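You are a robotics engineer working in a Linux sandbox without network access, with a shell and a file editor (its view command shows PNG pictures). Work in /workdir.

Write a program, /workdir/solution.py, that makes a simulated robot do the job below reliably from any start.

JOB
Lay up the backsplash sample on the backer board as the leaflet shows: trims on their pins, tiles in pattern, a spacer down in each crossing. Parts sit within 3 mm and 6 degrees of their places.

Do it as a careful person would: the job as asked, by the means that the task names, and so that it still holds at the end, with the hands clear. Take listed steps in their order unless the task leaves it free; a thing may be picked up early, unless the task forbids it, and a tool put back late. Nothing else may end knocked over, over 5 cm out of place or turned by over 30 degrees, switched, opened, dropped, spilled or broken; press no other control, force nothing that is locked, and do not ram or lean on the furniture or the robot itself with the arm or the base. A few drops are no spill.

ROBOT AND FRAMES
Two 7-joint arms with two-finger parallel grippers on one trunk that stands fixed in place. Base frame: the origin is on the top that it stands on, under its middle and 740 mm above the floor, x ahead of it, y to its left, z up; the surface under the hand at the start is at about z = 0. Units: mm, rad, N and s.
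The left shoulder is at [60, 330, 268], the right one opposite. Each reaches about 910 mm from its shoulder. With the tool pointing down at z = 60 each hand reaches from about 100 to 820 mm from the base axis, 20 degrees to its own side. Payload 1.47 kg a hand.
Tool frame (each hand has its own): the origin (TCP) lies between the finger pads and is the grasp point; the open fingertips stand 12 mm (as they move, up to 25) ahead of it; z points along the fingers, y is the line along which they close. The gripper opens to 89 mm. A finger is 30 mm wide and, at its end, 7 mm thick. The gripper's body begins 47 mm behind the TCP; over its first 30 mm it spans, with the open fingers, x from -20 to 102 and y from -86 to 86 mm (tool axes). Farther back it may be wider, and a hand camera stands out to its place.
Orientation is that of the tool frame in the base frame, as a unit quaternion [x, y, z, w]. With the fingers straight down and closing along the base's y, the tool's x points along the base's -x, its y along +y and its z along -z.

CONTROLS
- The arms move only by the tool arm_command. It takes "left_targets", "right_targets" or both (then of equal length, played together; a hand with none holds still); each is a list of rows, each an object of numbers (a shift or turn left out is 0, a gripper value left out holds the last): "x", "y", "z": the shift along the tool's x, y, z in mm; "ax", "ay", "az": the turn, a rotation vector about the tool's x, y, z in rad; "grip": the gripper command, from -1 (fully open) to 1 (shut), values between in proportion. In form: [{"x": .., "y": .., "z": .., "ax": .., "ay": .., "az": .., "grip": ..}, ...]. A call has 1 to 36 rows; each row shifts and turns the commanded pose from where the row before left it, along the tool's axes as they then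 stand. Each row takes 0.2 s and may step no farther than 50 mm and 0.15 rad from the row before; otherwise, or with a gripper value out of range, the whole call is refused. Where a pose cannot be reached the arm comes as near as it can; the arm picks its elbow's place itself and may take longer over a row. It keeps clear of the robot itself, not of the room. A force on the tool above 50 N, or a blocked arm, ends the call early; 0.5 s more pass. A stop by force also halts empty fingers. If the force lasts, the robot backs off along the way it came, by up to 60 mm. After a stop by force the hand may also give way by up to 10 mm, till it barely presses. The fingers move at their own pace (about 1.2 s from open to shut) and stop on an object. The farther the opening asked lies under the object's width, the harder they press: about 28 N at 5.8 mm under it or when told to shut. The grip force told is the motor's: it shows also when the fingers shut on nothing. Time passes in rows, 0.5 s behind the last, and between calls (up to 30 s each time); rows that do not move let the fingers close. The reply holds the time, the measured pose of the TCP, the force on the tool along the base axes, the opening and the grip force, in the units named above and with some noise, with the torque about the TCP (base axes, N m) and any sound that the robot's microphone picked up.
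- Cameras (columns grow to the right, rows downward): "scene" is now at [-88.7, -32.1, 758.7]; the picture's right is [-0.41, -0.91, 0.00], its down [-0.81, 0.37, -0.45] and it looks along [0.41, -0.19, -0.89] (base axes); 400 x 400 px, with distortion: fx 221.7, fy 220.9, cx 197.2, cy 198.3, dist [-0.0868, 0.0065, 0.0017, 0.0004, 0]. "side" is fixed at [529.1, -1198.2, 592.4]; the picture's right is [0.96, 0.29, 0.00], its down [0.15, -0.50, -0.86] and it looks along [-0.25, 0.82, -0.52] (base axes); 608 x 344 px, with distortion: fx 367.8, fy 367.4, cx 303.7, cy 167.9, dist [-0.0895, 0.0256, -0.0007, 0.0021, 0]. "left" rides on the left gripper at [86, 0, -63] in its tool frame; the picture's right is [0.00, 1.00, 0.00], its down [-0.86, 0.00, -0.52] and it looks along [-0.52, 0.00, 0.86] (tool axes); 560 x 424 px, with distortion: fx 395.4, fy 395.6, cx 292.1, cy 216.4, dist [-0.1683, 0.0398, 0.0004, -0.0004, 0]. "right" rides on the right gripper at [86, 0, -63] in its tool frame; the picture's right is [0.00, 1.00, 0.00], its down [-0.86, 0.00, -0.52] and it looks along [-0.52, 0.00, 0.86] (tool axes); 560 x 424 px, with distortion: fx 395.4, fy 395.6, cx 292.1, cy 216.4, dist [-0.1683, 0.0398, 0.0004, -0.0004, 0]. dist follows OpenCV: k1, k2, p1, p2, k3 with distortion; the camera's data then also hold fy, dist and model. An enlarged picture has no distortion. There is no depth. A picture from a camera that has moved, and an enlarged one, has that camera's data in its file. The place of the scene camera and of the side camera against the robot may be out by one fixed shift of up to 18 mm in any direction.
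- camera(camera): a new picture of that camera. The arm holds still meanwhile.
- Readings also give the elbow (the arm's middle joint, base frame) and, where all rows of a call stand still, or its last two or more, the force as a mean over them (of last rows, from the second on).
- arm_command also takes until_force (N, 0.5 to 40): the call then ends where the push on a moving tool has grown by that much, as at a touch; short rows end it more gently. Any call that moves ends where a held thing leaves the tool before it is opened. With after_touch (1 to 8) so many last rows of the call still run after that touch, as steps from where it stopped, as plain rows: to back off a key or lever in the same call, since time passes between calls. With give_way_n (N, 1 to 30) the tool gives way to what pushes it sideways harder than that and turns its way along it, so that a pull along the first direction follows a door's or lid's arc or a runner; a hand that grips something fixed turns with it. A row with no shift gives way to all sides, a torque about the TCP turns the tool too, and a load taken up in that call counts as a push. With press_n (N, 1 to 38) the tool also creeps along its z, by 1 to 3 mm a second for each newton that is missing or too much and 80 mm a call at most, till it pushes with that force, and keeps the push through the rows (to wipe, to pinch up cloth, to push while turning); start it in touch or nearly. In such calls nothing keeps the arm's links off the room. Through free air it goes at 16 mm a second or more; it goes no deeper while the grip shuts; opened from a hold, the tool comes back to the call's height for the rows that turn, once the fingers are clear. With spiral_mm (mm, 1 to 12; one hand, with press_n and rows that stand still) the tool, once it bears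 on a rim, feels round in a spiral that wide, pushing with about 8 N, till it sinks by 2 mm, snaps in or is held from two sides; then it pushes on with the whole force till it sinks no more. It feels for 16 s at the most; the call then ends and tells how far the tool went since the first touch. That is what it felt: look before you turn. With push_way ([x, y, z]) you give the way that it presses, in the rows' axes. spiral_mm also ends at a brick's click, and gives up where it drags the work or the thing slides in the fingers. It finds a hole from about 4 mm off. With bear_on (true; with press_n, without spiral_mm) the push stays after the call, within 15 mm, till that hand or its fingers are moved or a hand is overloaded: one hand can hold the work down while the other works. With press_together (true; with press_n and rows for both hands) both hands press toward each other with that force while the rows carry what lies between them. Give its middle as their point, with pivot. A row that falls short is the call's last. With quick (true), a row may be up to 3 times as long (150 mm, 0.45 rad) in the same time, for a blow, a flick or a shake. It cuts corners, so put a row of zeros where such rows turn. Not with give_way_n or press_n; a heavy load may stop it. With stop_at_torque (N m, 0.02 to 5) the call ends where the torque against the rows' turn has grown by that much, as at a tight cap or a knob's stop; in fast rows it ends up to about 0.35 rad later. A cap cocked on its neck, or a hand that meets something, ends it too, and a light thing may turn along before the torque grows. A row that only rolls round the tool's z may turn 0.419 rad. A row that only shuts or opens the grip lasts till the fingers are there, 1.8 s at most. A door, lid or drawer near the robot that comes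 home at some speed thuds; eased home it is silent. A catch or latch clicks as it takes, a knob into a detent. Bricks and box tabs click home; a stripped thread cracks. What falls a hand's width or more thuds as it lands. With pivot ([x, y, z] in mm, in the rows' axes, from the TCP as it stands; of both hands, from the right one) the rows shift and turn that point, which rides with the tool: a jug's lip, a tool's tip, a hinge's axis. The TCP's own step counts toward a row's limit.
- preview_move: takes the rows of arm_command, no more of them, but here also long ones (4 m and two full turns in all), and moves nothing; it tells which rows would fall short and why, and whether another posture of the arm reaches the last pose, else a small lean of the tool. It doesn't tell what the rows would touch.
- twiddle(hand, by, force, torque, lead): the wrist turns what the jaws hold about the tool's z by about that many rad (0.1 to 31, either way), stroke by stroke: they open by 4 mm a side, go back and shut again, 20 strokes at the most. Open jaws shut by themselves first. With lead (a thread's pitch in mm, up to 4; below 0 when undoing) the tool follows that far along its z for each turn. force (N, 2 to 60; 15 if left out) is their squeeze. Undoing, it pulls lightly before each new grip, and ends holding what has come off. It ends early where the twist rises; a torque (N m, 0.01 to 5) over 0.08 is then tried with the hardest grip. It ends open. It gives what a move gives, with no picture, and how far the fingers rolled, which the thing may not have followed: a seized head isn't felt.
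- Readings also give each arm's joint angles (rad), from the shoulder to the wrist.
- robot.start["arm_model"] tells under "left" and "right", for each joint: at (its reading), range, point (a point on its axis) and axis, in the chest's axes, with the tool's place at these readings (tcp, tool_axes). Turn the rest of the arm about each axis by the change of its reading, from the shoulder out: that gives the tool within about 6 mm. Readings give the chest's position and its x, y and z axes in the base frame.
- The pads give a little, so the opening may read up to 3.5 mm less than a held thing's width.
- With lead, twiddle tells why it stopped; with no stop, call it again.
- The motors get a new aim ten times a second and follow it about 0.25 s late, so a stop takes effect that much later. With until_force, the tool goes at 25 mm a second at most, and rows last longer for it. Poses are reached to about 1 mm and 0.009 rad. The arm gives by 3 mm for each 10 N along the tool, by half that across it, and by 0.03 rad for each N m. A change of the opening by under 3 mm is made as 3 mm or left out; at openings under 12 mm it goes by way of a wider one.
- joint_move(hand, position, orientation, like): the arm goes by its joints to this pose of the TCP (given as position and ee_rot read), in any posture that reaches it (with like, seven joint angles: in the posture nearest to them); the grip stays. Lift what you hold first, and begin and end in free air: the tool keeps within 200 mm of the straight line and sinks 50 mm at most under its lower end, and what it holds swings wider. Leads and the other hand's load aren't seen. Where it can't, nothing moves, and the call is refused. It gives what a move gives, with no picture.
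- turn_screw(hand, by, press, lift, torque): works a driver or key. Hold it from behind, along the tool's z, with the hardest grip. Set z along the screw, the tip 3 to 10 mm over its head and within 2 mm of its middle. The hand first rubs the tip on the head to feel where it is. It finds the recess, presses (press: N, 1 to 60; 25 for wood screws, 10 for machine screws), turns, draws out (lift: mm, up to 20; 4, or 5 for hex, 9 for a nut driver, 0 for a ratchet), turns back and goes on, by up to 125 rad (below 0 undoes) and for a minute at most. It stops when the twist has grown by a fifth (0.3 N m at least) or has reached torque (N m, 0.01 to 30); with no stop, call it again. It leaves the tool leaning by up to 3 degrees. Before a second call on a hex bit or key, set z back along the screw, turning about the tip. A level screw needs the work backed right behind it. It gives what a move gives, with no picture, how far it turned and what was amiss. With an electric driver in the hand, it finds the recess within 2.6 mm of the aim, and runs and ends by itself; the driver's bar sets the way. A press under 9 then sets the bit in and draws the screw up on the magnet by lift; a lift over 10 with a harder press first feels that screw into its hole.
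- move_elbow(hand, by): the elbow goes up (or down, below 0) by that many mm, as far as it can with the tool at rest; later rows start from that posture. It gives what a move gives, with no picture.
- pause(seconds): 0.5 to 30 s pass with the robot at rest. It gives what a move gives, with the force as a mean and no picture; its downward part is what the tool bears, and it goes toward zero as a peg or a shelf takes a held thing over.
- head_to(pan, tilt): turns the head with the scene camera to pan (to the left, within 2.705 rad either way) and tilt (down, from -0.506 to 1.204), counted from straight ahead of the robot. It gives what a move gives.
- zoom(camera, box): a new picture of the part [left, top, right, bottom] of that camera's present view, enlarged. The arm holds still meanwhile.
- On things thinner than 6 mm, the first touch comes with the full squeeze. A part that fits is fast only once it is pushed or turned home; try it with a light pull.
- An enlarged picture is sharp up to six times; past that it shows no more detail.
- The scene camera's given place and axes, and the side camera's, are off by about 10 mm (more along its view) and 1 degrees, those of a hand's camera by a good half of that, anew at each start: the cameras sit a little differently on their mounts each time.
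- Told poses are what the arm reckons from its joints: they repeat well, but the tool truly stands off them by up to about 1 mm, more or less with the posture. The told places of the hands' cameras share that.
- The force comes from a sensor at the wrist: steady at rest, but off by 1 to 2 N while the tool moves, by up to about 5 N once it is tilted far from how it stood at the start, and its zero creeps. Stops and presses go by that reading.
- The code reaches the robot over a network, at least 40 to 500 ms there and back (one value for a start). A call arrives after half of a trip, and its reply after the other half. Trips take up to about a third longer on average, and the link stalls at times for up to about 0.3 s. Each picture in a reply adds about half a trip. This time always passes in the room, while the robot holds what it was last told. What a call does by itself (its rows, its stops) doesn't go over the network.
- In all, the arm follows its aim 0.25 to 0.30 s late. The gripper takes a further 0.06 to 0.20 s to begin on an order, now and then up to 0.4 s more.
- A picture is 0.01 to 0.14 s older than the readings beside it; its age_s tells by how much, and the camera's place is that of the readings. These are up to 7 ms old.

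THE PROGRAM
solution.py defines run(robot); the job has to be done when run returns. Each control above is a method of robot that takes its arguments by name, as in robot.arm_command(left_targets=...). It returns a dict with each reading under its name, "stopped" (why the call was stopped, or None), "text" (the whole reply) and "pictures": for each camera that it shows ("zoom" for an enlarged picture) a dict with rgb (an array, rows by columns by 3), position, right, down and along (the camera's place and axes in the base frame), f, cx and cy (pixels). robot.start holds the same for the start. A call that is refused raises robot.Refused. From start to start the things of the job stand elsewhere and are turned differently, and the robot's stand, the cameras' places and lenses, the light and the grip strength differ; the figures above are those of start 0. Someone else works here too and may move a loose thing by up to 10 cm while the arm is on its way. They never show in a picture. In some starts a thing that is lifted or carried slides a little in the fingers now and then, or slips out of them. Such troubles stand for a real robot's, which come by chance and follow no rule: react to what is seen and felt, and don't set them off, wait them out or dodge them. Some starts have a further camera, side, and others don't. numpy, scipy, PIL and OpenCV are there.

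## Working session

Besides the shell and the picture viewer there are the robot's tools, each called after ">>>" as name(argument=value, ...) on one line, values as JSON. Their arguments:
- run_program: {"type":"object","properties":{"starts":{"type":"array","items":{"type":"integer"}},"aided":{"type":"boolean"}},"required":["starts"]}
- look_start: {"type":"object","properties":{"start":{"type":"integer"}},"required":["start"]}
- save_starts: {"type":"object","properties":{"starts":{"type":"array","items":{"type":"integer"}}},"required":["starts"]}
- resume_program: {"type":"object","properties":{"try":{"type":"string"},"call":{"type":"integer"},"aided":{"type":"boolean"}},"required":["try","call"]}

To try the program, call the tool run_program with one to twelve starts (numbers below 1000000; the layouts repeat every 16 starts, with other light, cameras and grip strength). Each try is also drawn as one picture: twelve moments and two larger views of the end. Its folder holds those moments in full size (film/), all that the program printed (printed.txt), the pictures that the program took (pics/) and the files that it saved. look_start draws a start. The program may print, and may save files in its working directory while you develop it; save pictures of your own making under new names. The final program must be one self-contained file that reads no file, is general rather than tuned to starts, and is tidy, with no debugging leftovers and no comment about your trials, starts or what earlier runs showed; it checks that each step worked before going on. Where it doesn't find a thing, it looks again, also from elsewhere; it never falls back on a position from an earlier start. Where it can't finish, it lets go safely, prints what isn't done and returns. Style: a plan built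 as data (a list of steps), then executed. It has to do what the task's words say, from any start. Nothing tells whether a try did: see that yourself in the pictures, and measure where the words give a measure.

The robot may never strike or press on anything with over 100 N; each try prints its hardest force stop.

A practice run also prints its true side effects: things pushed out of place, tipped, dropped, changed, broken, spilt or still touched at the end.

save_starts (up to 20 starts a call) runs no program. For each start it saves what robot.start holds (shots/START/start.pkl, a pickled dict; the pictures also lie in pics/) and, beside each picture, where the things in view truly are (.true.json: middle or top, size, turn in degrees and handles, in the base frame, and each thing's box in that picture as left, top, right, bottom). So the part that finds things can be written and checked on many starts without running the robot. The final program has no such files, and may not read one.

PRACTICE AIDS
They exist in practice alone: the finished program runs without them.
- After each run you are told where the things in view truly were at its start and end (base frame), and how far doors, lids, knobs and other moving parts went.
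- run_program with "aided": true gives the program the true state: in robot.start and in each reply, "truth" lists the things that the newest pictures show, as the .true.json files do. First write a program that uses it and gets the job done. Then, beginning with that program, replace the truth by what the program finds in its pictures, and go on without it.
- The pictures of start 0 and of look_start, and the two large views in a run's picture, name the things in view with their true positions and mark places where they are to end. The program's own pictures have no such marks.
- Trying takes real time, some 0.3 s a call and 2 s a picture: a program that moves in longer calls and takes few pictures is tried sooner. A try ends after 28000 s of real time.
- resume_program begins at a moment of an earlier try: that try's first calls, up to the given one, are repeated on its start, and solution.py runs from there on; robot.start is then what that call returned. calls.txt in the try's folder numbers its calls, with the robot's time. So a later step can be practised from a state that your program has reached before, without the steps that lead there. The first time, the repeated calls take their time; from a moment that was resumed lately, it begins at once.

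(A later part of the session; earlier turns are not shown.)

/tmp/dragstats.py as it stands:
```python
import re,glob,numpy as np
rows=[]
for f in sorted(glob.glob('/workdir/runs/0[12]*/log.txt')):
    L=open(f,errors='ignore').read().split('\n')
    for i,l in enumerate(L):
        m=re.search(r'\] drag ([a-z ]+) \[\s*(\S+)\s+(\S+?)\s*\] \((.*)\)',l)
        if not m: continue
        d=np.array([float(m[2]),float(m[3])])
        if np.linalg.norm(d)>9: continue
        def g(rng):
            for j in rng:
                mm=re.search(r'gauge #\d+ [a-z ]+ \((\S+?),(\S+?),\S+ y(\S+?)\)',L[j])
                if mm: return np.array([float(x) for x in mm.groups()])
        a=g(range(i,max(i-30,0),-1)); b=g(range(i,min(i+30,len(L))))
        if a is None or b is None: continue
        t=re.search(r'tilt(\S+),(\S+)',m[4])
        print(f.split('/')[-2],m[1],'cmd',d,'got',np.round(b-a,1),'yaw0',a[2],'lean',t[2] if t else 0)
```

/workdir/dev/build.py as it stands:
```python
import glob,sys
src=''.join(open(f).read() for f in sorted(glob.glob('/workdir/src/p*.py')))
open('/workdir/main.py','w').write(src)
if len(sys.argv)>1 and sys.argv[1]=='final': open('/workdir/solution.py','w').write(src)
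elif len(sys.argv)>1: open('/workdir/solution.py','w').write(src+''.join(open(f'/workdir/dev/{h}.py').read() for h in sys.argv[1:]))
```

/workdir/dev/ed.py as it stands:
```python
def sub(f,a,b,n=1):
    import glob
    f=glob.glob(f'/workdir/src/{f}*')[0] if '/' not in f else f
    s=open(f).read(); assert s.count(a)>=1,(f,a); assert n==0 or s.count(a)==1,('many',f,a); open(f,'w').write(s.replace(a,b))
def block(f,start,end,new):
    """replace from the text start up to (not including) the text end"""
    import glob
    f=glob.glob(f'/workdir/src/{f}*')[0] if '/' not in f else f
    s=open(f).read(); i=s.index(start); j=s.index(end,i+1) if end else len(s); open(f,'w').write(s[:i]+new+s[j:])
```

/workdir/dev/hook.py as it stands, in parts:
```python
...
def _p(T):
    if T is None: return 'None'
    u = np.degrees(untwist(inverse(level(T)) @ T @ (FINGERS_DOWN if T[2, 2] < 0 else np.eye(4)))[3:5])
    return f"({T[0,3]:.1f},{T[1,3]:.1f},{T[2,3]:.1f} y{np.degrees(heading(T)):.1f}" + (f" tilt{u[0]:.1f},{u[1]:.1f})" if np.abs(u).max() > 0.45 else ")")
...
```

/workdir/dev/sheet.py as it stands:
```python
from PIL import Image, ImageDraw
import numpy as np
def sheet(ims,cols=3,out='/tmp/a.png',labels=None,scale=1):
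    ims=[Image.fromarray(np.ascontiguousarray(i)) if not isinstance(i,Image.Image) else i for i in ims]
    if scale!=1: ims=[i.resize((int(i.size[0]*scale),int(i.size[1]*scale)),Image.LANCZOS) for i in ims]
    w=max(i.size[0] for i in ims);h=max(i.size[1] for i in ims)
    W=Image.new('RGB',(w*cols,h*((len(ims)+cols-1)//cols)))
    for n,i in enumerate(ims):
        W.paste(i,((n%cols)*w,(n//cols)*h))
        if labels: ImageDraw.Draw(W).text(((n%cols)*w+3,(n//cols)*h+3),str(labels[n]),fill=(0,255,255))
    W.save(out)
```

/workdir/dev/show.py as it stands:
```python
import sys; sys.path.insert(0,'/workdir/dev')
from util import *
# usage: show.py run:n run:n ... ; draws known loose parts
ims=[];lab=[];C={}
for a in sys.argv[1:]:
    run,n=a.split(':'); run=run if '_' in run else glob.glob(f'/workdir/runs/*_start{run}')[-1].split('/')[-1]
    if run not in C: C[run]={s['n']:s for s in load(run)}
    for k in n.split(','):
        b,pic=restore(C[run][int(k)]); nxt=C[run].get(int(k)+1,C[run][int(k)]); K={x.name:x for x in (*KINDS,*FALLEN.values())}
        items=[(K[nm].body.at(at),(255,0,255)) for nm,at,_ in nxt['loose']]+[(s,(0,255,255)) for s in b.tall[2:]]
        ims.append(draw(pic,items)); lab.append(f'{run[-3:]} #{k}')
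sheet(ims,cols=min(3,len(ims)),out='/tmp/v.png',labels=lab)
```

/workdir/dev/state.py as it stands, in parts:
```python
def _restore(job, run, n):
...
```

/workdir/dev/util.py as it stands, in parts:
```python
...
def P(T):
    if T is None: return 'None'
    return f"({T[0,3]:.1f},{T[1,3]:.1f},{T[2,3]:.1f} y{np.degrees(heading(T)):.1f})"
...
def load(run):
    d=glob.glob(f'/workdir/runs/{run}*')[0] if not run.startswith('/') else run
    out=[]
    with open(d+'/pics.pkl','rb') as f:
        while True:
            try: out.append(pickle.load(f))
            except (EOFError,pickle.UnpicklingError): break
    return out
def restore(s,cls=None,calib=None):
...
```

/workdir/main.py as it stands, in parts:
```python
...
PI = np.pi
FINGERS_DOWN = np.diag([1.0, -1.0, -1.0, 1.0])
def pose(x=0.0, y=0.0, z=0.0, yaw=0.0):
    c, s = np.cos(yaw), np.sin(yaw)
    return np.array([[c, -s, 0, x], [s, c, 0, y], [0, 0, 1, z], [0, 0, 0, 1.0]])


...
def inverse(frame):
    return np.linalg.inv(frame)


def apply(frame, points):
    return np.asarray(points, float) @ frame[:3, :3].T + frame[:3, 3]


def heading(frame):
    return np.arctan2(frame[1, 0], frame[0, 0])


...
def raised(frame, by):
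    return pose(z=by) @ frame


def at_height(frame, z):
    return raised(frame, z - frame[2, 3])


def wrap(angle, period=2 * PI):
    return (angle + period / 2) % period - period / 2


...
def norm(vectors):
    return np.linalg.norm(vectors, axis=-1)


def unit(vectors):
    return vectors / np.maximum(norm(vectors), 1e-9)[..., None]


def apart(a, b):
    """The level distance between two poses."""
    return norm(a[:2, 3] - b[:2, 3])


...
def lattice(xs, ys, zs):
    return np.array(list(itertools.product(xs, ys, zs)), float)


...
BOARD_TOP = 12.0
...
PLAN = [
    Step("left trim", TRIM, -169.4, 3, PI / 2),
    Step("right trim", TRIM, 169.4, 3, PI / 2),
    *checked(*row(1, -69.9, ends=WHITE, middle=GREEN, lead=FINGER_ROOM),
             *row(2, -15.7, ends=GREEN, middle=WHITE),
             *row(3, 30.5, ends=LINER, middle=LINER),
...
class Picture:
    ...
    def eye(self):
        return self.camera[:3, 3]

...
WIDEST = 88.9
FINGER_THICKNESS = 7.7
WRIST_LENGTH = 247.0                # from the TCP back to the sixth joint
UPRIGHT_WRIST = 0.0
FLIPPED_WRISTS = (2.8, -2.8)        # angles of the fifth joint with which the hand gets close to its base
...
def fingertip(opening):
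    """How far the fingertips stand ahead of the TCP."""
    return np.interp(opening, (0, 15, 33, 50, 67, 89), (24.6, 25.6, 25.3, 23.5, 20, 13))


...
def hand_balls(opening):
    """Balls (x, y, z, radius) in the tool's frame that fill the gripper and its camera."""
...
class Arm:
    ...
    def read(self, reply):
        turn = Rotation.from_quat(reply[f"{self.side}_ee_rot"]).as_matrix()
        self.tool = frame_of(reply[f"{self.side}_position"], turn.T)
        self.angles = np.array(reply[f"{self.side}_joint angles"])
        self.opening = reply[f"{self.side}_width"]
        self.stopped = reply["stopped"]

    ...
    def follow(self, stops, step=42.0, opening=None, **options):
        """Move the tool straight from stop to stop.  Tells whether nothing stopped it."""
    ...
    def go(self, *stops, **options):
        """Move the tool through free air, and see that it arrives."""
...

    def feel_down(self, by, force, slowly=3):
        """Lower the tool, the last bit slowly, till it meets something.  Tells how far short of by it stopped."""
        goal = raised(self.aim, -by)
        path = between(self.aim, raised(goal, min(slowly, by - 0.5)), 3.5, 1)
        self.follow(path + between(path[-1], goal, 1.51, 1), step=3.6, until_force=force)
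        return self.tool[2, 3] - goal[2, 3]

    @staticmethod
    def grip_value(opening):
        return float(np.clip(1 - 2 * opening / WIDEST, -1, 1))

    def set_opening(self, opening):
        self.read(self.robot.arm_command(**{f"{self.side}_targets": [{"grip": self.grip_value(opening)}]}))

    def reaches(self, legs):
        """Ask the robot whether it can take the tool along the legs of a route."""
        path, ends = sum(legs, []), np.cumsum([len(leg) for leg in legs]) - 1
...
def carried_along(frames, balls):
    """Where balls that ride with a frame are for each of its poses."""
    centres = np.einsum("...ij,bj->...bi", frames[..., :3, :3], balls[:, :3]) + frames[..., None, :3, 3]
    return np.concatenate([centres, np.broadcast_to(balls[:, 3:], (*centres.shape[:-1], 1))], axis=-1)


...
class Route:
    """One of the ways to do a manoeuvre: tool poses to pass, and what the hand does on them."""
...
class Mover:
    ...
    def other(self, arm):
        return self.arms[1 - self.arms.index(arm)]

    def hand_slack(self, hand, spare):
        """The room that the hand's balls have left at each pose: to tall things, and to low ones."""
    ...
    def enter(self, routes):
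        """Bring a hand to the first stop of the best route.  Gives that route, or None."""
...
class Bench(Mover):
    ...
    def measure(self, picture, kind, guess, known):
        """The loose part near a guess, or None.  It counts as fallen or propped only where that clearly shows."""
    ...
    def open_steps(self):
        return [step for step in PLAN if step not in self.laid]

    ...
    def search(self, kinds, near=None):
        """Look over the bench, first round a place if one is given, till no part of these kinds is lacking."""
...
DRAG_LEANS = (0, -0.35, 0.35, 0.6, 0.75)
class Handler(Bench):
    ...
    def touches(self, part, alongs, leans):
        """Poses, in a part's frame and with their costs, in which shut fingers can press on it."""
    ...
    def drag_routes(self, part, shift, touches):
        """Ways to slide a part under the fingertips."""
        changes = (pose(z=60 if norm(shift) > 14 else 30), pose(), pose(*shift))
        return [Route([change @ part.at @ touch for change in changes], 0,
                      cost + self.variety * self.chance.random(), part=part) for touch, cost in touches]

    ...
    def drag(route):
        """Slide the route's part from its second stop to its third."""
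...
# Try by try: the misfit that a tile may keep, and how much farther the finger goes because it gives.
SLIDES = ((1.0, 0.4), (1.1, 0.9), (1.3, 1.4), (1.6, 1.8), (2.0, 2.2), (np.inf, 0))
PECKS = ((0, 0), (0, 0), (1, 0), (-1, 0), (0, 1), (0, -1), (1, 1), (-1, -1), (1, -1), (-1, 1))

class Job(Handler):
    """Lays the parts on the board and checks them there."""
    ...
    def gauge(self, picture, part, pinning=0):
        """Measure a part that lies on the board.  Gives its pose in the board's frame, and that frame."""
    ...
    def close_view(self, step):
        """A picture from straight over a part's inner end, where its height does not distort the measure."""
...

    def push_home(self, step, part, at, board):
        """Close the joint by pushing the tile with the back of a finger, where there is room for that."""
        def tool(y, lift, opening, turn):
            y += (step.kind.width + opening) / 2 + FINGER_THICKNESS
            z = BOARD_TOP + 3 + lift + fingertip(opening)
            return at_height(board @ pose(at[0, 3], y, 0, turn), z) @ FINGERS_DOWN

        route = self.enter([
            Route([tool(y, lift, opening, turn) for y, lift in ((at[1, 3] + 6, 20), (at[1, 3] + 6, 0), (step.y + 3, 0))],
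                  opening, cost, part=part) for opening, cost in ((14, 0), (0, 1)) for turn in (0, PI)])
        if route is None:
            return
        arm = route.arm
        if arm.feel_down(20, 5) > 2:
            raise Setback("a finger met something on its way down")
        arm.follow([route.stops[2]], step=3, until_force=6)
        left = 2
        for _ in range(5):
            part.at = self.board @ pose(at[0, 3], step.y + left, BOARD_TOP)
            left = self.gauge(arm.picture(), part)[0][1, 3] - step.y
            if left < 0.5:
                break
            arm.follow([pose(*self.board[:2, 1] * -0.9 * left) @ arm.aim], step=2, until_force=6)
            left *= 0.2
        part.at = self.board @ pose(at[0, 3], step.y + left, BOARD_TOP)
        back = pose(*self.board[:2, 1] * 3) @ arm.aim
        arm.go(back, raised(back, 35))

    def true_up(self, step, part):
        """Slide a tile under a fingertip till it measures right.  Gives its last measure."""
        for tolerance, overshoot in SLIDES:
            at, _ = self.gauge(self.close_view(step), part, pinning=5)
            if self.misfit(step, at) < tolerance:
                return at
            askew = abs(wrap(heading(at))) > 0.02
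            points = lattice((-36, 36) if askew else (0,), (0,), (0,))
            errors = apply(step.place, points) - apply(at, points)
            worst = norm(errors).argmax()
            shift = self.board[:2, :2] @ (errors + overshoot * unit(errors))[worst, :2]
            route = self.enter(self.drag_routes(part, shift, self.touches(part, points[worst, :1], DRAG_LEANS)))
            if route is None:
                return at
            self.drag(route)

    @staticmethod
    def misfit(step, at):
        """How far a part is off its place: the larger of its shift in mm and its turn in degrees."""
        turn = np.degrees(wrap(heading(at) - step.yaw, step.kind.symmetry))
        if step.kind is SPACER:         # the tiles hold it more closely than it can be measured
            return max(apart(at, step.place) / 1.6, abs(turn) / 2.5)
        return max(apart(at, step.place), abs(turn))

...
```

View /tmp/v.png

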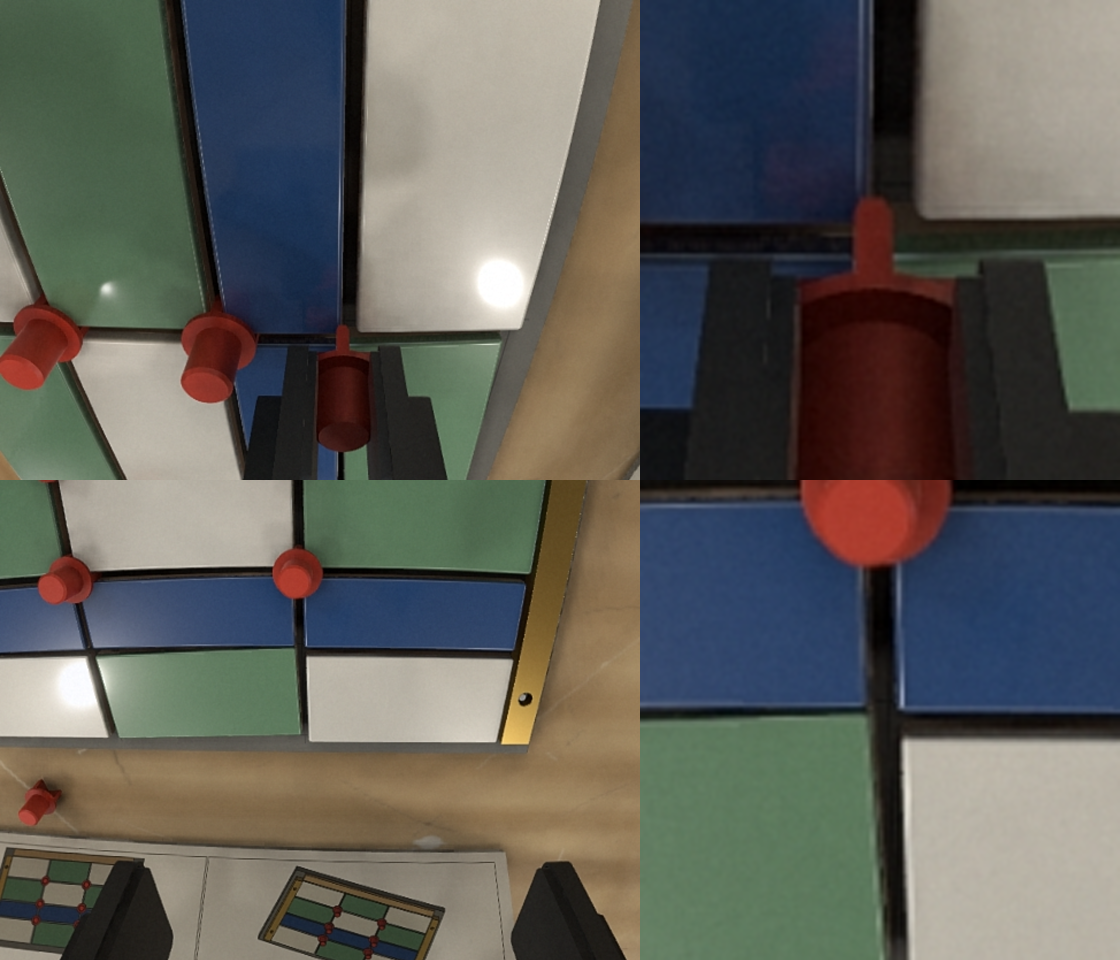

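```bash
cd /workdir && V=1 W=150 dev/L 030_start307 640 696 | grep -a "gauge\|drag\|until_force\|press_n\|line_up" | cut -c1-170; python3 /tmp/dragstats.py 2>/dev/null | tail -0; sed -i 's/0\[12\]\*/03*/' /tmp/dragstats.py; python3 /tmp/dragstats.py
```

```text
[ 643.8 c507] . arm_c l 1 (399.4,-191.1,51.5 y-90.6) w 50.0 F [0.0, 0.0, -0.8] {'until_force': 10} 
[ 643.8 c508] line_up goal (399.6,-190.2,36.9 y-89.7) from (399.4,-191.1,51.5 y-90.6)
[ 647.0 c510] . arm_c l 6 (399.8,-190.6,36.3 y-89.8) w 50.0 F [0.1, 0.0, -0.6] {'until_force': 4} STOP stopped in row 6 (left hand): the force on the 
[ 649.8 c514] gauge #115 green tile (0.5,87.9,12.0 y-0.1) 103/107 pin33
[ 651.0 c516] gauge #116 green tile (0.5,88.1,12.0 y0.0) 97/107 pin28
[ 652.7 c518] drag green tile [ -0.47 -11.81] (399.6,-191.0,48.6 y-90.4)
[ 655.2 c520] . arm_c l 5 (399.6,-191.3,45.1 y-90.2) w 0.0 F [-0.1, 0.4, 0.4] {'until_force': 3} STOP stopped in row 5 (left hand): the force on the t
[ 657.2 c521] . arm_c l 7 (389.4,-191.0,45.3 y-90.2) w 0.0 F [0.9, 0.3, 3.4] {'press_n': 4} 
[ 659.1 c524] gauge #117 green tile (-0.2,79.0,12.0 y2.5) 73/85 pin18
[ 660.4 c526] drag green tile [ 0.29 -4.85] (391.9,-226.3,48.6 y-87.8)
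[ 663.0 c528] . arm_c l 5 (392.1,-226.0,45.3 y-88.2) w 0.0 F [0.0, 0.2, 0.9] {'until_force': 3} STOP stopped in row 5 (left hand): the force on the to
[ 665.3 c529] . arm_c l 8 (389.5,-226.7,45.4 y-88.2) w 0.0 F [1.9, 0.6, 3.5] {'press_n': 4} 
[ 668.7 c532] gauge #118 green tile (0.8,76.9,12.0 y2.5) 74/84 pin19
[ 670.2 c534] drag green tile [-1.26 -3.09] (389.7,-227.2,48.6 y-87.8)
[ 673.0 c536] . arm_c l 5 (389.5,-228.3,45.3 y-87.9) w 0.0 F [-0.2, 0.3, 0.2] {'until_force': 3} STOP stopped in row 5 (left hand): the force on the t
[ 675.0 c537] . arm_c l 7 (388.7,-227.6,45.2 y-87.9) w 0.0 F [1.2, 0.0, 3.4] {'press_n': 4} 
[ 678.4 c540] gauge #119 green tile (-0.0,75.9,12.0 y2.5) 73/80 pin18
[ 679.5 c542] drag green tile [-0. 4.21] (386.0,-154.5,48.6 y-87.9)
[ 682.2 c544] . arm_c l 5 (385.8,-155.5,45.2 y-87.7) w 0.0 F [-0.1, 0.1, 0.0] {'until_force': 3} STOP stopped in row 5 (left hand): the force on the t
[ 684.2 c545] . arm_c l 7 (388.6,-156.3,45.2 y-87.7) w 0.0 F [-2.2, 0.0, 3.8] {'press_n': 4} 
[ 686.1 c548] gauge #120 green tile (0.9,78.6,12.0 y2.3) 77/84 pin17
[ 687.5 c550] drag green tile [-1.39 -5.5 ] (391.3,-227.4,48.6 y-88.1)
[ 690.3 c552] . arm_c l 5 (391.4,-228.0,45.1 y-88.4) w 0.0 F [-0.2, 0.1, 0.5] {'until_force': 3} STOP stopped in row 4 (left hand): the force on the t
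[ 692.5 c553] . arm_c l 8 (387.5,-226.6,45.3 y-88.4) w 0.0 F [1.8, -0.3, 3.1] {'press_n': 4} 
[ 694.6 c556] gauge #121 green tile (-0.3,74.5,12.0 y2.1) 60/69 pin18
030_start304 white tile cmd [-1.38 -0.29] got [-1.   0.2 -0.1] yaw0 -0.1 lean 0
030_start305 blue liner cmd [-0.29  1.69] got [0.1 1.8 0.7] yaw0 -0.7 lean 0
030_start305 blue liner cmd [0.07 1.66] got [ 0.2  1.3 -0.7] yaw0 0.7 lean 0
030_start306 white tile cmd [-1.48 -0.31] got [-0.7 -0.2  0. ] yaw0 0.0 lean 0
030_start306 green tile cmd [-0.93 -1.34] got [ 0.  -0.5  0. ] yaw0 0.3 lean 0
030_start306 blue liner cmd [ 1.18 -0.82] got [0.7 0.  0.1] yaw0 0.2 lean 0
030_start306 green tile cmd [-0.5   1.54] got [ 0.4  1.  -0.1] yaw0 -0.2 lean 0
030_start307 white tile cmd [ 1.53 -0.42] got [ 0.7 -0.2  0. ] yaw0 0.1 lean 0
030_start307 blue liner cmd [2.65 0.44] got [2.1 1.4 0.2] yaw0 0.2 lean 0
030_start307 green tile cmd [ 0.29 -4.85] got [ 1.  -2.1  0. ] yaw0 2.5 lean 0
030_start307 green tile cmd [-1.26 -3.09] got [-0.8 -1.   0. ] yaw0 2.5 lean 0
030_start307 green tile cmd [-0.    4.21] got [ 0.9  2.7 -0.2] yaw0 2.5 lean 0
030_start307 green tile cmd [-1.39 -5.5 ] got [-1.2 -4.1 -0.2] yaw0 2.3 lean 0
030_start308 white tile cmd [1.4  0.26] got [ 0.2 -0.2  0. ] yaw0 0.1 lean -20.1
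030_start308 green tile cmd [-1.39 -0.79] got [-0.6  0.1 -0.2] yaw0 0.3 lean 0
030_start308 white tile cmd [1.82 1.11] got [1.4 1.3 0.1] yaw0 -0.1 lean 0
030_start308 blue liner cmd [0.35 2.07] got [ 0.1  3.1 -0.1] yaw0 -0.1 lean 0
030_start308 blue liner cmd [ 0.34 -2.29] got [ 0.5 -2.  -0.7] yaw0 -0.2 lean 0
030_start308 white tile cmd [-1.28 -1.62] got [-0.4 -1.  -0.1] yaw0 0.5 lean 0
030_start308 green tile cmd [1.62 2.75] got [ 0.8  2.5 -0.1] yaw0 1.6 lean 0
030_start308 green tile cmd [ 0.73 -3.79] got [ 0.4 -1.8 -0.6] yaw0 1.5 lean 0
030_start310 green tile cmd [-1.55  0.72] got [-0.4  0.3 -0.1] yaw0 0.1 lean 0
030_start310 blue liner cmd [ 0.28 -1.43] got [ 0.4 -0.9  0.2] yaw0 0.4 lean 0
030_start310 white tile cmd [ 0.51 -2.41] got [-0.3 -0.7  0.2] yaw0 -2.1 lean 0
030_start310 white tile cmd [1.03 3.04] got [0.4 1.4 0. ] yaw0 -1.9 lean 0
030_start310 white tile cmd [ 0.39 -3.82] got [ 0.5 -2.1  0.6] yaw0 -1.9 lean 0
030_start311 white tile cmd [1.11 1.09] got [1.  0.2 0.1] yaw0 0.3 lean 0
030_start311 white tile cmd [-1.53 -0.55] got [-0.2  0.2  0. ] yaw0 0.0 lean 0
030_start311 white tile cmd [-1.76 -1.12] got [-0.6 -0.4 -0.1] yaw0 0.0 lean 0
030_start311 blue liner cmd [-0.89  1.65] got [-1.2  1.6  0. ] yaw0 0.1 lean 0
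030_start311 white tile cmd [2.69 0.79] got [1.4 0.9 0. ] yaw0 0.4 lean 0
030_start311 green tile cmd [-0.71  1.59] got [-0.9  1.6  0. ] yaw0 0.3 lean 0
```

```bash
cd /workdir && grep -n "" runs/030_start307/calls.txt | sed -n 516,517p; cat > dev/dragtest.py <<'E'


def _turn(self, part, opening, turn, shift, out, press=4):
    routes = []
    for k in (1, -1):
        tool = part.at @ pose(0, 0, part.kind.height + 3, k * PI / 2) @ FINGERS_DOWN @ pose(z=-fingertip(opening))
        routes.append(Route([raised(tool, 30), tool], opening, part=part))
    route = self.enter(routes); arm = route.arm
    arm.go(raised(route.stops[1], 4)); arm.feel_down(12, 3)
    def moved(t, s): return pose(*self.board[:2, :2] @ s) @ part.at @ pose(yaw=np.radians(t)) @ inverse(part.at) @ arm.aim
    way = [moved(turn / 2, np.array(shift) / 2 + (0, out))] * (out != 0) + [moved(turn, shift)] * 2
    arm.follow([arm.aim] * 3 + way, step=1.5, press_n=press, push_way=(-arm.aim[2, :3]).tolist())
    part.at = pose(*self.board[:2, :2] @ shift) @ part.at
    arm.aim = arm.tool; arm.follow([raised(arm.aim, 30)]); arm.aim = arm.tool
def _test(self):
    _restore(self, '030_start307', 116)
    step = self.open_steps()[0]
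    part = min(self.loose, key=lambda p: apart(p.at, self.board @ step.place))
    at, _ = self.gauge(self.close_view(step), part, pinning=5)
    for v in ((60, 0, (0, -6), 0), (0, 3, (0, 0), 0), (0, -3, (0, 0), 0), (0, 3, (0, 0), 4), (0, -3, (0, 0), 4), (60, 3, (0, 0), 0), (60, -3, (0, 0), 0), (60, 3, (0, 0), 4), (60, -3, (0, 0), 4),
              (30, 3, (0, 0), 4), (30, -3, (0, 0), 4), (75, 3, (0, 0), 0), (75, -3, (0, 0), 0), (60, 0, (0, 2), 0), (60, 0, (0, -2), 0), (60, 0, (1.5, 0), 0), (60, 0, (-1.5, 0), 0), (60, 3, (0, 0), 0, 8), (60, -3, (0, 0), 0, 8)):
        _turn(self, part, *v)
        new, _ = self.gauge(self.close_view(step), part, pinning=5)
        print(v, (new - at)[:2, 3].round(1), '%.1f' % np.degrees(heading(new) - heading(at)), _p(new))
        at = new
    raise SystemExit
Job.survey = _test
E
sed -i 's/    raise SystemExit/    self.laid = dict.fromkeys(PLAN, np.eye(4)); self.active = None/' dev/dragtest.py; python3 dev/build.py hook job state dragtest
```

```text
516:516 651.1 s camera
517:517 652.7 s arm_command
```

>>> resume_program(try="030_start307", call=516)

```text
start 307: the program ran to its end; ended at 888 s after 176 calls; force stops 0; side effects: none; picture: runs/034_start307/film.png
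truly, at the start (base frame, mm): backer board middle [312.0, -190.0, 11.0], turned -90.0 degrees; edge trim middle [357.0, -568.0, 6.0], turned 91.0 degrees; edge trim middle [316.0, -632.0, 6.0], turned 105.0 degrees; wall tile middle [162.0, -476.0, 5.0], turned 72.0 degrees; wall tile middle [508.0, 257.0, 5.0], turned 50.0 degrees; wall tile middle [351.0, 247.0, 5.0], turned -105.0 degrees; wall tile middle [211.0, 267.0, 5.0], turned -155.0 degrees; wall tile middle [291.0, 84.0, 5.0], turned -83.0 degrees; wall tile middle [600.0, 100.0, 5.0], turned 28.0 degrees; liner tile middle [388.0, -481.0, 5.0], turned -65.0 degrees; liner tile middle [515.0, -506.0, 5.0], turned 5.0 degrees; liner tile middle [280.0, -448.0, 5.0], turned -73.0 degrees; wall tile middle [117.0, 151.0, 5.0], turned -15.0 degrees; wall tile middle [390.0, 115.0, 5.0], turned -66.0 degrees; wall tile middle [130.0, 0.0, 5.0], turned 97.0 degrees; cross spacer middle [466.0, -81.0, 14.0], turned 149.0 degrees
truly, at the end (base frame, mm): backer board middle [312.0, -190.0, 11.0], turned -90.0 degrees; edge trim middle [315.0, -21.0, 19.0], turned 90.0 degrees; edge trim middle [315.0, -359.0, 19.0], turned 90.0 degrees; wall tile middle [388.0, -299.0, 17.0], turned 90.0 degrees; wall tile middle [297.0, -299.0, 17.0], turned 90.0 degrees; wall tile middle [296.0, -190.0, 17.0], turned -90.0 degrees; wall tile middle [408.0, -194.0, 17.0], turned -92.0 degrees; wall tile middle [242.0, -82.0, 17.0], turned -90.0 degrees; wall tile middle [297.0, -82.0, 17.0], turned -90.0 degrees; liner tile middle [343.0, -83.0, 17.0], turned -90.0 degrees; liner tile middle [343.0, -190.0, 17.0], turned 90.0 degrees; liner tile middle [344.0, -298.0, 17.0], turned -90.0 degrees; wall tile middle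 [389.0, -81.0, 17.0], turned -90.0 degrees; wall tile middle [242.0, -190.0, 17.0], turned -90.0 degrees; wall tile middle [242.0, -299.0, 17.0], turned -90.0 degrees; cross spacer middle [466.0, -81.0, 14.0], turned 149.0 degrees
(60, 0, (0, -6), 0) [-0.8 -4.2] -0.0 (-0.3,83.9,12.0 y-0.1)
(0, 3, (0, 0), 0) [-0.2  0.7] 0.2 (-0.5,84.6,12.0 y0.1)
(0, -3, (0, 0), 0) [0.4 0.3] -0.1 (-0.0,84.9,12.0 y0.1)
(0, 3, (0, 0), 4) [0.5 1.6] 0.5 (0.4,86.5,12.0 y0.5)
(0, -3, (0, 0), 4) [0.9 1.2] -0.9 (1.4,87.6,12.0 y-0.4)
(60, 3, (0, 0), 0) [ 0.4 -0.8] 0.0 (1.7,86.8,12.0 y-0.3)
(60, -3, (0, 0), 0) [0.1 0.3] -0.2 (1.8,87.1,12.0 y-0.6)
(60, 3, (0, 0), 4) [-0.1  0.7] 0.7 (1.7,87.8,12.0 y0.1)
(60, -3, (0, 0), 4) [0.5 3.4] -1.7 (2.2,91.2,12.0 y-1.6)
(30, 3, (0, 0), 4) [0.9 1.7] -0.0 (3.0,92.9,12.0 y-1.6)
(30, -3, (0, 0), 4) [0.8 2.3] -0.7 (3.9,95.1,12.0 y-2.3)
(75, 3, (0, 0), 0) [-0.6 -0.4] 0.9 (3.2,94.7,12.0 y-1.4)
(75, -3, (0, 0), 0) [0.1 0.2] -0.3 (3.3,94.9,12.0 y-1.7)
(60, 0, (0, 2), 0) [0.5 1.2] -0.1 (3.9,96.1,12.0 y-1.7)
(60, 0, (0, -2), 0) [ 0.3 -0.4] -0.0 (4.2,95.7,12.0 y-1.8)
(60, 0, (1.5, 0), 0) [-0.2  0.7] 0.2 (4.0,96.4,12.0 y-1.6)
(60, 0, (-1.5, 0), 0) [ 0.3 -0.2] -0.0 (4.4,96.2,12.0 y-1.6)
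(60, 3, (0, 0), 0, 8) [0.1 0.2] 0.0 (4.5,96.4,12.0 y-1.6)
(60, -3, (0, 0), 0, 8) [-0.2  0.4] -0.0 (4.3,96.8,12.0 y-1.6)
The sample is laid up.
887.8 20 cpu 3 setbacks 0
```

```bash
cd /workdir && cat > /tmp/yaw.py <<'E'
import re,glob,sys,numpy as np
n=0;nop=0
for f in sorted(glob.glob('/workdir/runs/02[02]*/log.txt')+glob.glob('/workdir/runs/030*/log.txt')):
    seq=[]
    for l in open(f,errors='ignore'):
        m=re.search(r'gauge #(\d+) ([a-z ]+) \((\S+?),(\S+?),\S+ y(\S+?)\)',l)
        if m: seq.append((float(m[3]),float(m[4]),float(m[5])))
        m=re.search(r'\] drag [a-z ]+ \[\s*(\S+)\s+(\S+?)\s*\]',l)
        if m and seq: seq.append('D%.0f'%np.hypot(float(m[1]),float(m[2])))
        if 'SETBACK' in l: seq.append('S') if seq else None
        m=re.search(r'===== (.*?):',l)
        if m:
            if 'tile' in m[1] or 'liner' in m[1]:
                n+=1
                big=any(isinstance(s,str) and s[0]=='D' and int(s[1:])>=7 for s in seq); nop+=big
                if big or max([abs(s[2]) for s in seq if not isinstance(s,str)])>1.3: print(f.split('/')[-2],m[1],' '.join(s if isinstance(s,str) else '%.0f/%.1f'%s[1:] for s in seq))
            seq=[]
print(n,nop)
E
python3 /tmp/yaw.py
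```

```text
020_start221 left white tile of row 4 88/-0.3 87/-0.1 D11 80/1.3 D4 78/1.0 D2 79/1.0 D2 78/1.0 D2 78/1.1
022_start227 left blue liner of row 3 -70/0.6 -70/0.5 -66/-1.8 -67/-1.8 D4 -69/-0.9 D1 -69/-0.7 S 40/0.3 34/0.0 32/0.1 31/0.1 32/0.2 D1 31/0.3
022_start227 left white tile of row 4 -70/-0.1 -70/-0.1 S 88/-0.1 89/0.4 D13 79/-0.8 D2 78/-0.9 D2 78/-0.8 D2 78/-0.8
022_start227 middle green tile of row 4 88/0.2 88/0.0 D11 80/0.3 D3 79/0.3 D3 79/0.4 D3 79/0.5 D2 79/0.4
022_start235 right blue liner of row 3 42/-0.1 33/0.2 31/-0.0 31/0.0 30/-0.0 30/-1.4 D2 32/-0.2 D1 31/-0.2
030_start307 left white tile of row 4 88/-0.1 88/-0.1 D12 77/0.4
030_start307 middle green tile of row 4 88/-0.1 88/0.0 D12 79/2.5 D5 77/2.5 D3 76/2.5 D4 79/2.3 D6 74/2.1
030_start308 middle green tile of row 4 88/0.0 88/-0.2 D12 76/1.6 D3 78/1.5 D4 76/0.9
030_start310 right white tile of row 4 88/0.2 88/0.2 D12 77/-2.1 D2 76/-1.9 D3 78/-1.9 D4 76/-1.3
214 7
```

```bash
cd /workdir && export OMP_NUM_THREADS=1 && cat > /tmp/a.py <<'E'
import sys,re; sys.path.insert(0,'/workdir/dev')
from util import *
for run in ('020_start221','022_start227','030_start307','030_start308','030_start310'):
    L=open(f'/workdir/runs/{run}/log.txt',errors='ignore').read().split('\n'); S=None
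    for i,l in enumerate(L):
        m=re.search(r'\] drag [a-z ]+ \[\s*(\S+)\s+(\S+?)\s*\]',l)
        if m and -14<float(m[2])<-10 and abs(float(m[1]))<3:
            g=[re.search(r'gauge #(\d+) ([a-z ]+) \((\S+?),(\S+?),',x) for x in L[max(0,i-30):i]]; g=[x for x in g if x]
            if not g: continue
            g=g[-1]; S=S or {s['n']:s for s in load(run)}; b,pic=restore(S[int(g[1])])
            x,y0=float(g[3]),float(g[4]); part=min(b.loose,key=lambda p:apart(p.at,b.board@pose(x,y0)))
            near=[(p.kind.name,apply(inverse(b.board),p.at[:3,3])[:2].round()) for p in b.loose if p is not part and apart(p.at,b.board@pose(x,140))<80]
            def tool(y,lift,opening,turn,dx=0):
                y+=(50+opening)/2+FINGER_THICKNESS
                return at_height(b.board@pose(x+dx,y,0,turn),BOARD_TOP+3+lift+fingertip(opening))@FINGERS_DOWN
            print(run,g[2],x,y0,'card',P(inverse(b.board)@b.leaflet),near)
            for back in (6,3):
              for dx in (0,-10,10):
                print('   ',back,dx,[np.round(b.hand_slack(carried_along(tool(y0+back,0,o,t,dx)[None],hand_balls(o)),part),1).ravel().tolist() for o,t in ((0,0),(0,PI))])
E
python3 /tmp/a.py
```

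```text
020_start221 white tile -109.0 87.4 card (14.6,203.2,0.1 y-1.6) [('spacer', array([-120.,  145.])), ('spacer', array([-64., 153.]))]
    6 0 [[55.9, -4.0], [55.9, -4.0]]
    6 -10 [[56.2, -3.3], [56.2, -3.3]]
    6 10 [[55.7, 0.6], [55.7, 0.6]]
    3 0 [[58.5, -3.9], [58.5, -3.9]]
    3 -10 [[58.8, -2.0], [58.8, -2.0]]
    3 10 [[58.3, 2.3], [58.3, 2.3]]
022_start227 white tile -108.6 89.3 card (17.3,203.6,-0.0 y-1.1) [('spacer', array([-108.,  154.]))]
    6 0 [[53.8, -1.9], [53.8, -1.9]]
    6 -10 [[54.0, 0.0], [54.0, 0.0]]
    6 10 [[53.6, -2.5], [53.6, -2.5]]
    3 0 [[56.4, 0.3], [56.4, 0.3]]
    3 -10 [[56.6, 2.4], [56.6, 2.4]]
    3 10 [[56.2, -0.1], [56.2, -0.1]]
022_start227 green tile 0.4 88.2 card (17.3,203.6,-0.0 y-1.1) [('spacer', array([ 12., 145.]))]
    6 0 [[52.9, -4.0], [52.9, -4.0]]
    6 -10 [[53.1, -0.2], [53.1, -0.2]]
    6 10 [[52.7, -4.0], [52.7, -4.0]]
    3 0 [[55.5, -4.0], [55.5, -4.0]]
    3 -10 [[55.7, 0.7], [55.7, 0.7]]
    3 10 [[55.3, -3.7], [55.3, -3.7]]
030_start307 white tile -108.0 88.0 card (16.7,203.4,-0.1 y-1.2) [('spacer', array([-109.,  153.]))]
    6 0 [[54.9, -0.2], [54.9, -0.2]]
    6 -10 [[55.0, -0.1], [55.0, -0.1]]
    6 10 [[54.7, -1.9], [54.7, -1.9]]
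    3 0 [[57.5, 1.9], [57.5, 1.9]]
    3 -10 [[57.6, 2.3], [57.6, 2.3]]
    3 10 [[57.3, 0.7], [57.3, 0.7]]
030_start307 green tile 0.5 88.1 card (16.7,203.4,-0.1 y-1.2) [('spacer', array([ 11., 145.]))]
    6 0 [[52.8, -4.0], [52.8, -4.0]]
    6 -10 [[53.0, -1.2], [53.0, -1.2]]
    6 10 [[52.7, -4.0], [52.7, -4.0]]
    3 0 [[55.4, -3.9], [55.4, -3.9]]
    3 -10 [[55.6, -0.3], [55.6, -0.3]]
    3 10 [[55.3, -4.0], [55.3, -4.0]]
030_start308 green tile 1.1 88.4 card (1.2,198.8,0.2 y-0.1) [('spacer', array([  3., 147.]))]
    6 0 [[48.1, -4.0], [48.1, -4.0]]
    6 -10 [[48.2, -4.0], [48.2, -4.0]]
    6 10 [[48.1, -3.8], [48.1, -3.8]]
    3 0 [[50.7, -3.1], [50.7, -3.1]]
    3 -10 [[50.8, -2.7], [50.8, -2.7]]
    3 10 [[50.7, -1.9], [50.7, -1.9]]
030_start310 white tile 106.6 87.9 card (8.0,194.3,0.0 y0.4) [('spacer', array([ 97., 149.]))]
    6 0 [[45.3, -1.8], [45.3, -1.8]]
    6 -10 [[45.2, -3.2], [45.2, -3.2]]
    6 10 [[45.3, -0.3], [45.3, -0.3]]
    3 0 [[47.9, 0.8], [47.9, 0.8]]
    3 -10 [[47.8, -0.9], [47.8, -0.9]]
    3 10 [[47.9, 2.5], [47.9, 2.5]]
```

```bash
cd /workdir && export OMP_NUM_THREADS=1 && python3 - <<'E'
import sys; sys.path.insert(0,'/workdir/dev')
from ed import *
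sub('p4','''FINGER_THICKNESS = 7.7
''','''FINGER_THICKNESS = 7.7
FINGER_WIDTH = 25.0                 # near its tip
''')
block('p8','    def push_home(','        arm = route.arm\n        if arm.feel_down(20, 5)','''    def push_home(self, step, part, at, board):
        """Square a tile and close its joint by pushing it from behind.  Tells whether there was room for that."""
        def tool(y, lift, opening, turn):
            y += step.kind.width / 2 + (FINGER_WIDTH / 2 if turn % PI else opening / 2 + FINGER_THICKNESS)
            z = BOARD_TOP + 3 + lift + fingertip(opening)
            return at_height(board @ pose(at[0, 3], y, 0, turn), z) @ FINGERS_DOWN

        way = ((at[1, 3] + 5, 20), (at[1, 3] + 5, 0), (step.y + 3, 0))
        route = self.enter([Route([tool(y, lift, opening, turn) for y, lift in way], opening, cost, part=part)
                            for opening, turns, cost in PUSHES for turn in turns])
        if route is None:
            return False
''')
sub('p8','''        arm.go(back, raised(back, 35))
''','''        arm.go(back, raised(back, 35))
        return True
''')
block('p8','    def true_up(','    @staticmethod\n    def misfit','''    def true_up(self, step, part):
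        """Slide a tile under a fingertip till it measures right.  Gives its last measure."""
        is_outermost = not any(other.x == step.x and other.y > step.y for other in self.laid)
        for tolerance, overshoot in SLIDES:
            at, board = self.gauge(self.close_view(step), part, pinning=5)
            if self.misfit(step, at) < tolerance:
                return at
            if at[1, 3] - step.y > 4 and self.push_home(step, part, at, board):
                continue
            askew = abs(wrap(heading(at))) > 0.02
            lead = 7.5 * (askew and is_outermost and overshoot < 1.5)       # drawn out, it can be squared again
            points = lattice((-36, 36) if askew and not lead else (0,), (0,), (0,))
            errors = apply(step.place, points + (0, lead, 0)) - apply(at, points)
            worst = norm(errors).argmax()
            shift = self.board[:2, :2] @ (errors + overshoot * unit(errors))[worst, :2]
            route = self.enter(self.drag_routes(part, shift, self.touches(part, points[worst, :1], DRAG_LEANS)))
            if route is None:
                return at
            self.drag(route)

''')
sub('p8','''SLIDES = ((1.0, 0.4), (1.1, 0.9), (1.3, 1.4), (1.6, 1.8), (2.0, 2.2), (np.inf, 0))
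''','''SLIDES = ((1.0, 0.4), (1.1, 0.9), (1.2, 0.9), (1.3, 1.4), (1.6, 1.8), (2.0, 2.2), (np.inf, 0))
# Openings, turns of the hand and costs: a tile is pushed by the back of a finger, or by the sides of both.
PUSHES = ((14, (0, PI), 0), (0, (0, PI), 1), *((opening, (-PI / 2, PI / 2), 3) for opening in (72, 52, 32)))
''')
E
cat > dev/dragtest.py <<'E'


def _test(self):
    global PUSHES
    _restore(self, '030_start307', 116)
    step = self.open_steps()[0]
    part = min(self.loose, key=lambda p: apart(p.at, self.board @ step.place))
    at, board = self.gauge(self.close_view(step), part, pinning=5)
    for v in (None, None, (72, (PI / 2,), 0), (52, (-PI / 2,), 0), (32, (-PI / 2,), 0), (52, (PI / 2,), 0), (72, (-PI / 2,), 0), (72, (-PI / 2,), 0)):
        if v: PUSHES = (v,)
        ok = self.push_home(step, part, at, board)
        new, board = self.gauge(self.close_view(step), part, pinning=5)
        print(v, ok, _p(at), '->', _p(new))
        if ok:
            route = self.enter(self.drag_routes(part, self.board[:2, :2] @ (-new[0, 3], 9.5), self.touches(part, [0], DRAG_LEANS)))
            self.drag(route)
        at, board = self.gauge(self.close_view(step), part, pinning=5)
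    self.laid = dict.fromkeys(PLAN, np.eye(4)); self.active = None; print('TEST OVER')
Job.survey = _test
E
python3 dev/build.py hook job state dragtest
```

```text
(no output)
```

>>> resume_program(try="030_start307", call=516)

```text
start 307: the program ran to its end; ended at 809 s after 130 calls; force stops 0; side effects: none; picture: runs/035_start307/film.png
truly, at the start (base frame, mm): backer board middle [312.0, -190.0, 11.0], turned -90.0 degrees; edge trim middle [357.0, -568.0, 6.0], turned 91.0 degrees; edge trim middle [316.0, -632.0, 6.0], turned 105.0 degrees; wall tile middle [162.0, -476.0, 5.0], turned 72.0 degrees; wall tile middle [508.0, 257.0, 5.0], turned 50.0 degrees; wall tile middle [351.0, 247.0, 5.0], turned -105.0 degrees; wall tile middle [211.0, 267.0, 5.0], turned -155.0 degrees; wall tile middle [291.0, 84.0, 5.0], turned -83.0 degrees; wall tile middle [600.0, 100.0, 5.0], turned 28.0 degrees; liner tile middle [388.0, -481.0, 5.0], turned -65.0 degrees; liner tile middle [515.0, -506.0, 5.0], turned 5.0 degrees; liner tile middle [280.0, -448.0, 5.0], turned -73.0 degrees; wall tile middle [117.0, 151.0, 5.0], turned -15.0 degrees; wall tile middle [390.0, 115.0, 5.0], turned -66.0 degrees; wall tile middle [130.0, 0.0, 5.0], turned 97.0 degrees; cross spacer middle [466.0, -81.0, 14.0], turned 149.0 degrees
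truly, at the end (base frame, mm): backer board middle [312.0, -190.0, 11.0], turned -90.0 degrees; edge trim middle [315.0, -21.0, 19.0], turned 90.0 degrees; edge trim middle [315.0, -359.0, 19.0], turned 90.0 degrees; wall tile middle [388.0, -298.0, 17.0], turned 90.0 degrees; wall tile middle [297.0, -299.0, 17.0], turned 90.0 degrees; wall tile middle [296.0, -190.0, 17.0], turned -90.0 degrees; wall tile middle [395.0, -192.0, 17.0], turned -91.0 degrees; wall tile middle [242.0, -82.0, 17.0], turned -90.0 degrees; wall tile middle [297.0, -82.0, 17.0], turned -90.0 degrees; liner tile middle [343.0, -82.0, 17.0], turned -90.0 degrees; liner tile middle [343.0, -190.0, 17.0], turned 90.0 degrees; liner tile middle [344.0, -298.0, 17.0], turned -90.0 degrees; wall tile middle [389.0, -81.0, 17.0], turned -90.0 degrees; wall tile middle [242.0, -190.0, 17.0], turned -90.0 degrees; wall tile middle [242.0, -299.0, 17.0], turned -90.0 degrees; cross spacer middle [466.0, -81.0, 14.0], turned 149.0 degrees
None True (0.5,88.1,12.0 y-0.0) -> (0.7,76.9,12.0 y0.2)
None True (1.2,86.5,12.0 y-3.9) -> (2.0,76.8,12.0 y-0.0)
(72, (1.5707963267948966,), 0) True (1.6,85.5,12.0 y2.8) -> (1.2,76.1,12.0 y-0.4)
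(52, (-1.5707963267948966,), 0) True (0.6,85.7,12.0 y3.8) -> (0.7,75.6,12.0 y-0.1)
(32, (-1.5707963267948966,), 0) False (1.0,84.9,12.0 y1.5) -> (1.0,85.0,12.0 y1.6)
(52, (1.5707963267948966,), 0) True (1.0,85.0,12.0 y1.6) -> (1.3,76.5,12.0 y-0.2)
(72, (-1.5707963267948966,), 0) True (1.6,86.1,12.0 y3.5) -> (1.4,75.7,12.0 y0.0)
(72, (-1.5707963267948966,), 0) True (2.2,85.4,12.0 y1.5) -> (2.7,75.8,12.0 y0.1)
TEST OVER
The sample is laid up.
808.5 24 cpu 2 setbacks 0
```

```bash
cd /workdir && export OMP_NUM_THREADS=1 && python3 dev/build.py && python3 dev/show.py 030_start304:22,23,25,26 030_start310:25,26; dev/L 030_start304 192 240 | grep -a "note\|pick_up\|in_hand\|SETB" | cut -c1-140
```

```text
[ 192.5 c101] note wanted (532.3,-759.6,0.0 y163.7) #26 green:4 white:5 blue :3 trim:1 space:6
[ 192.5 c101] SETBACK the trim has moved
[ 201.7 c106] note #27 green:4 white:5 blue :3 trim:1 space:6
[ 211.0 c111] note wanted (530.5,-757.9,0.0 y163.6) #28 green:4 white:5 blue :3 trim:1 space:6
[ 215.0 c115] note wanted (530.4,-757.7,0.0 y163.7) #29 green:4 white:5 blue :3 trim:1 space:6
[ 220.8 c117] pick_up trim (530.4,-757.7,0.0 y163.7) hold (5.0,0.0,27.3 y-0.0) w 16.1
[ 227.0 c120] in_hand #30 hold (5.7,0.9,27.7 y0.3) 88/93 pin27
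```

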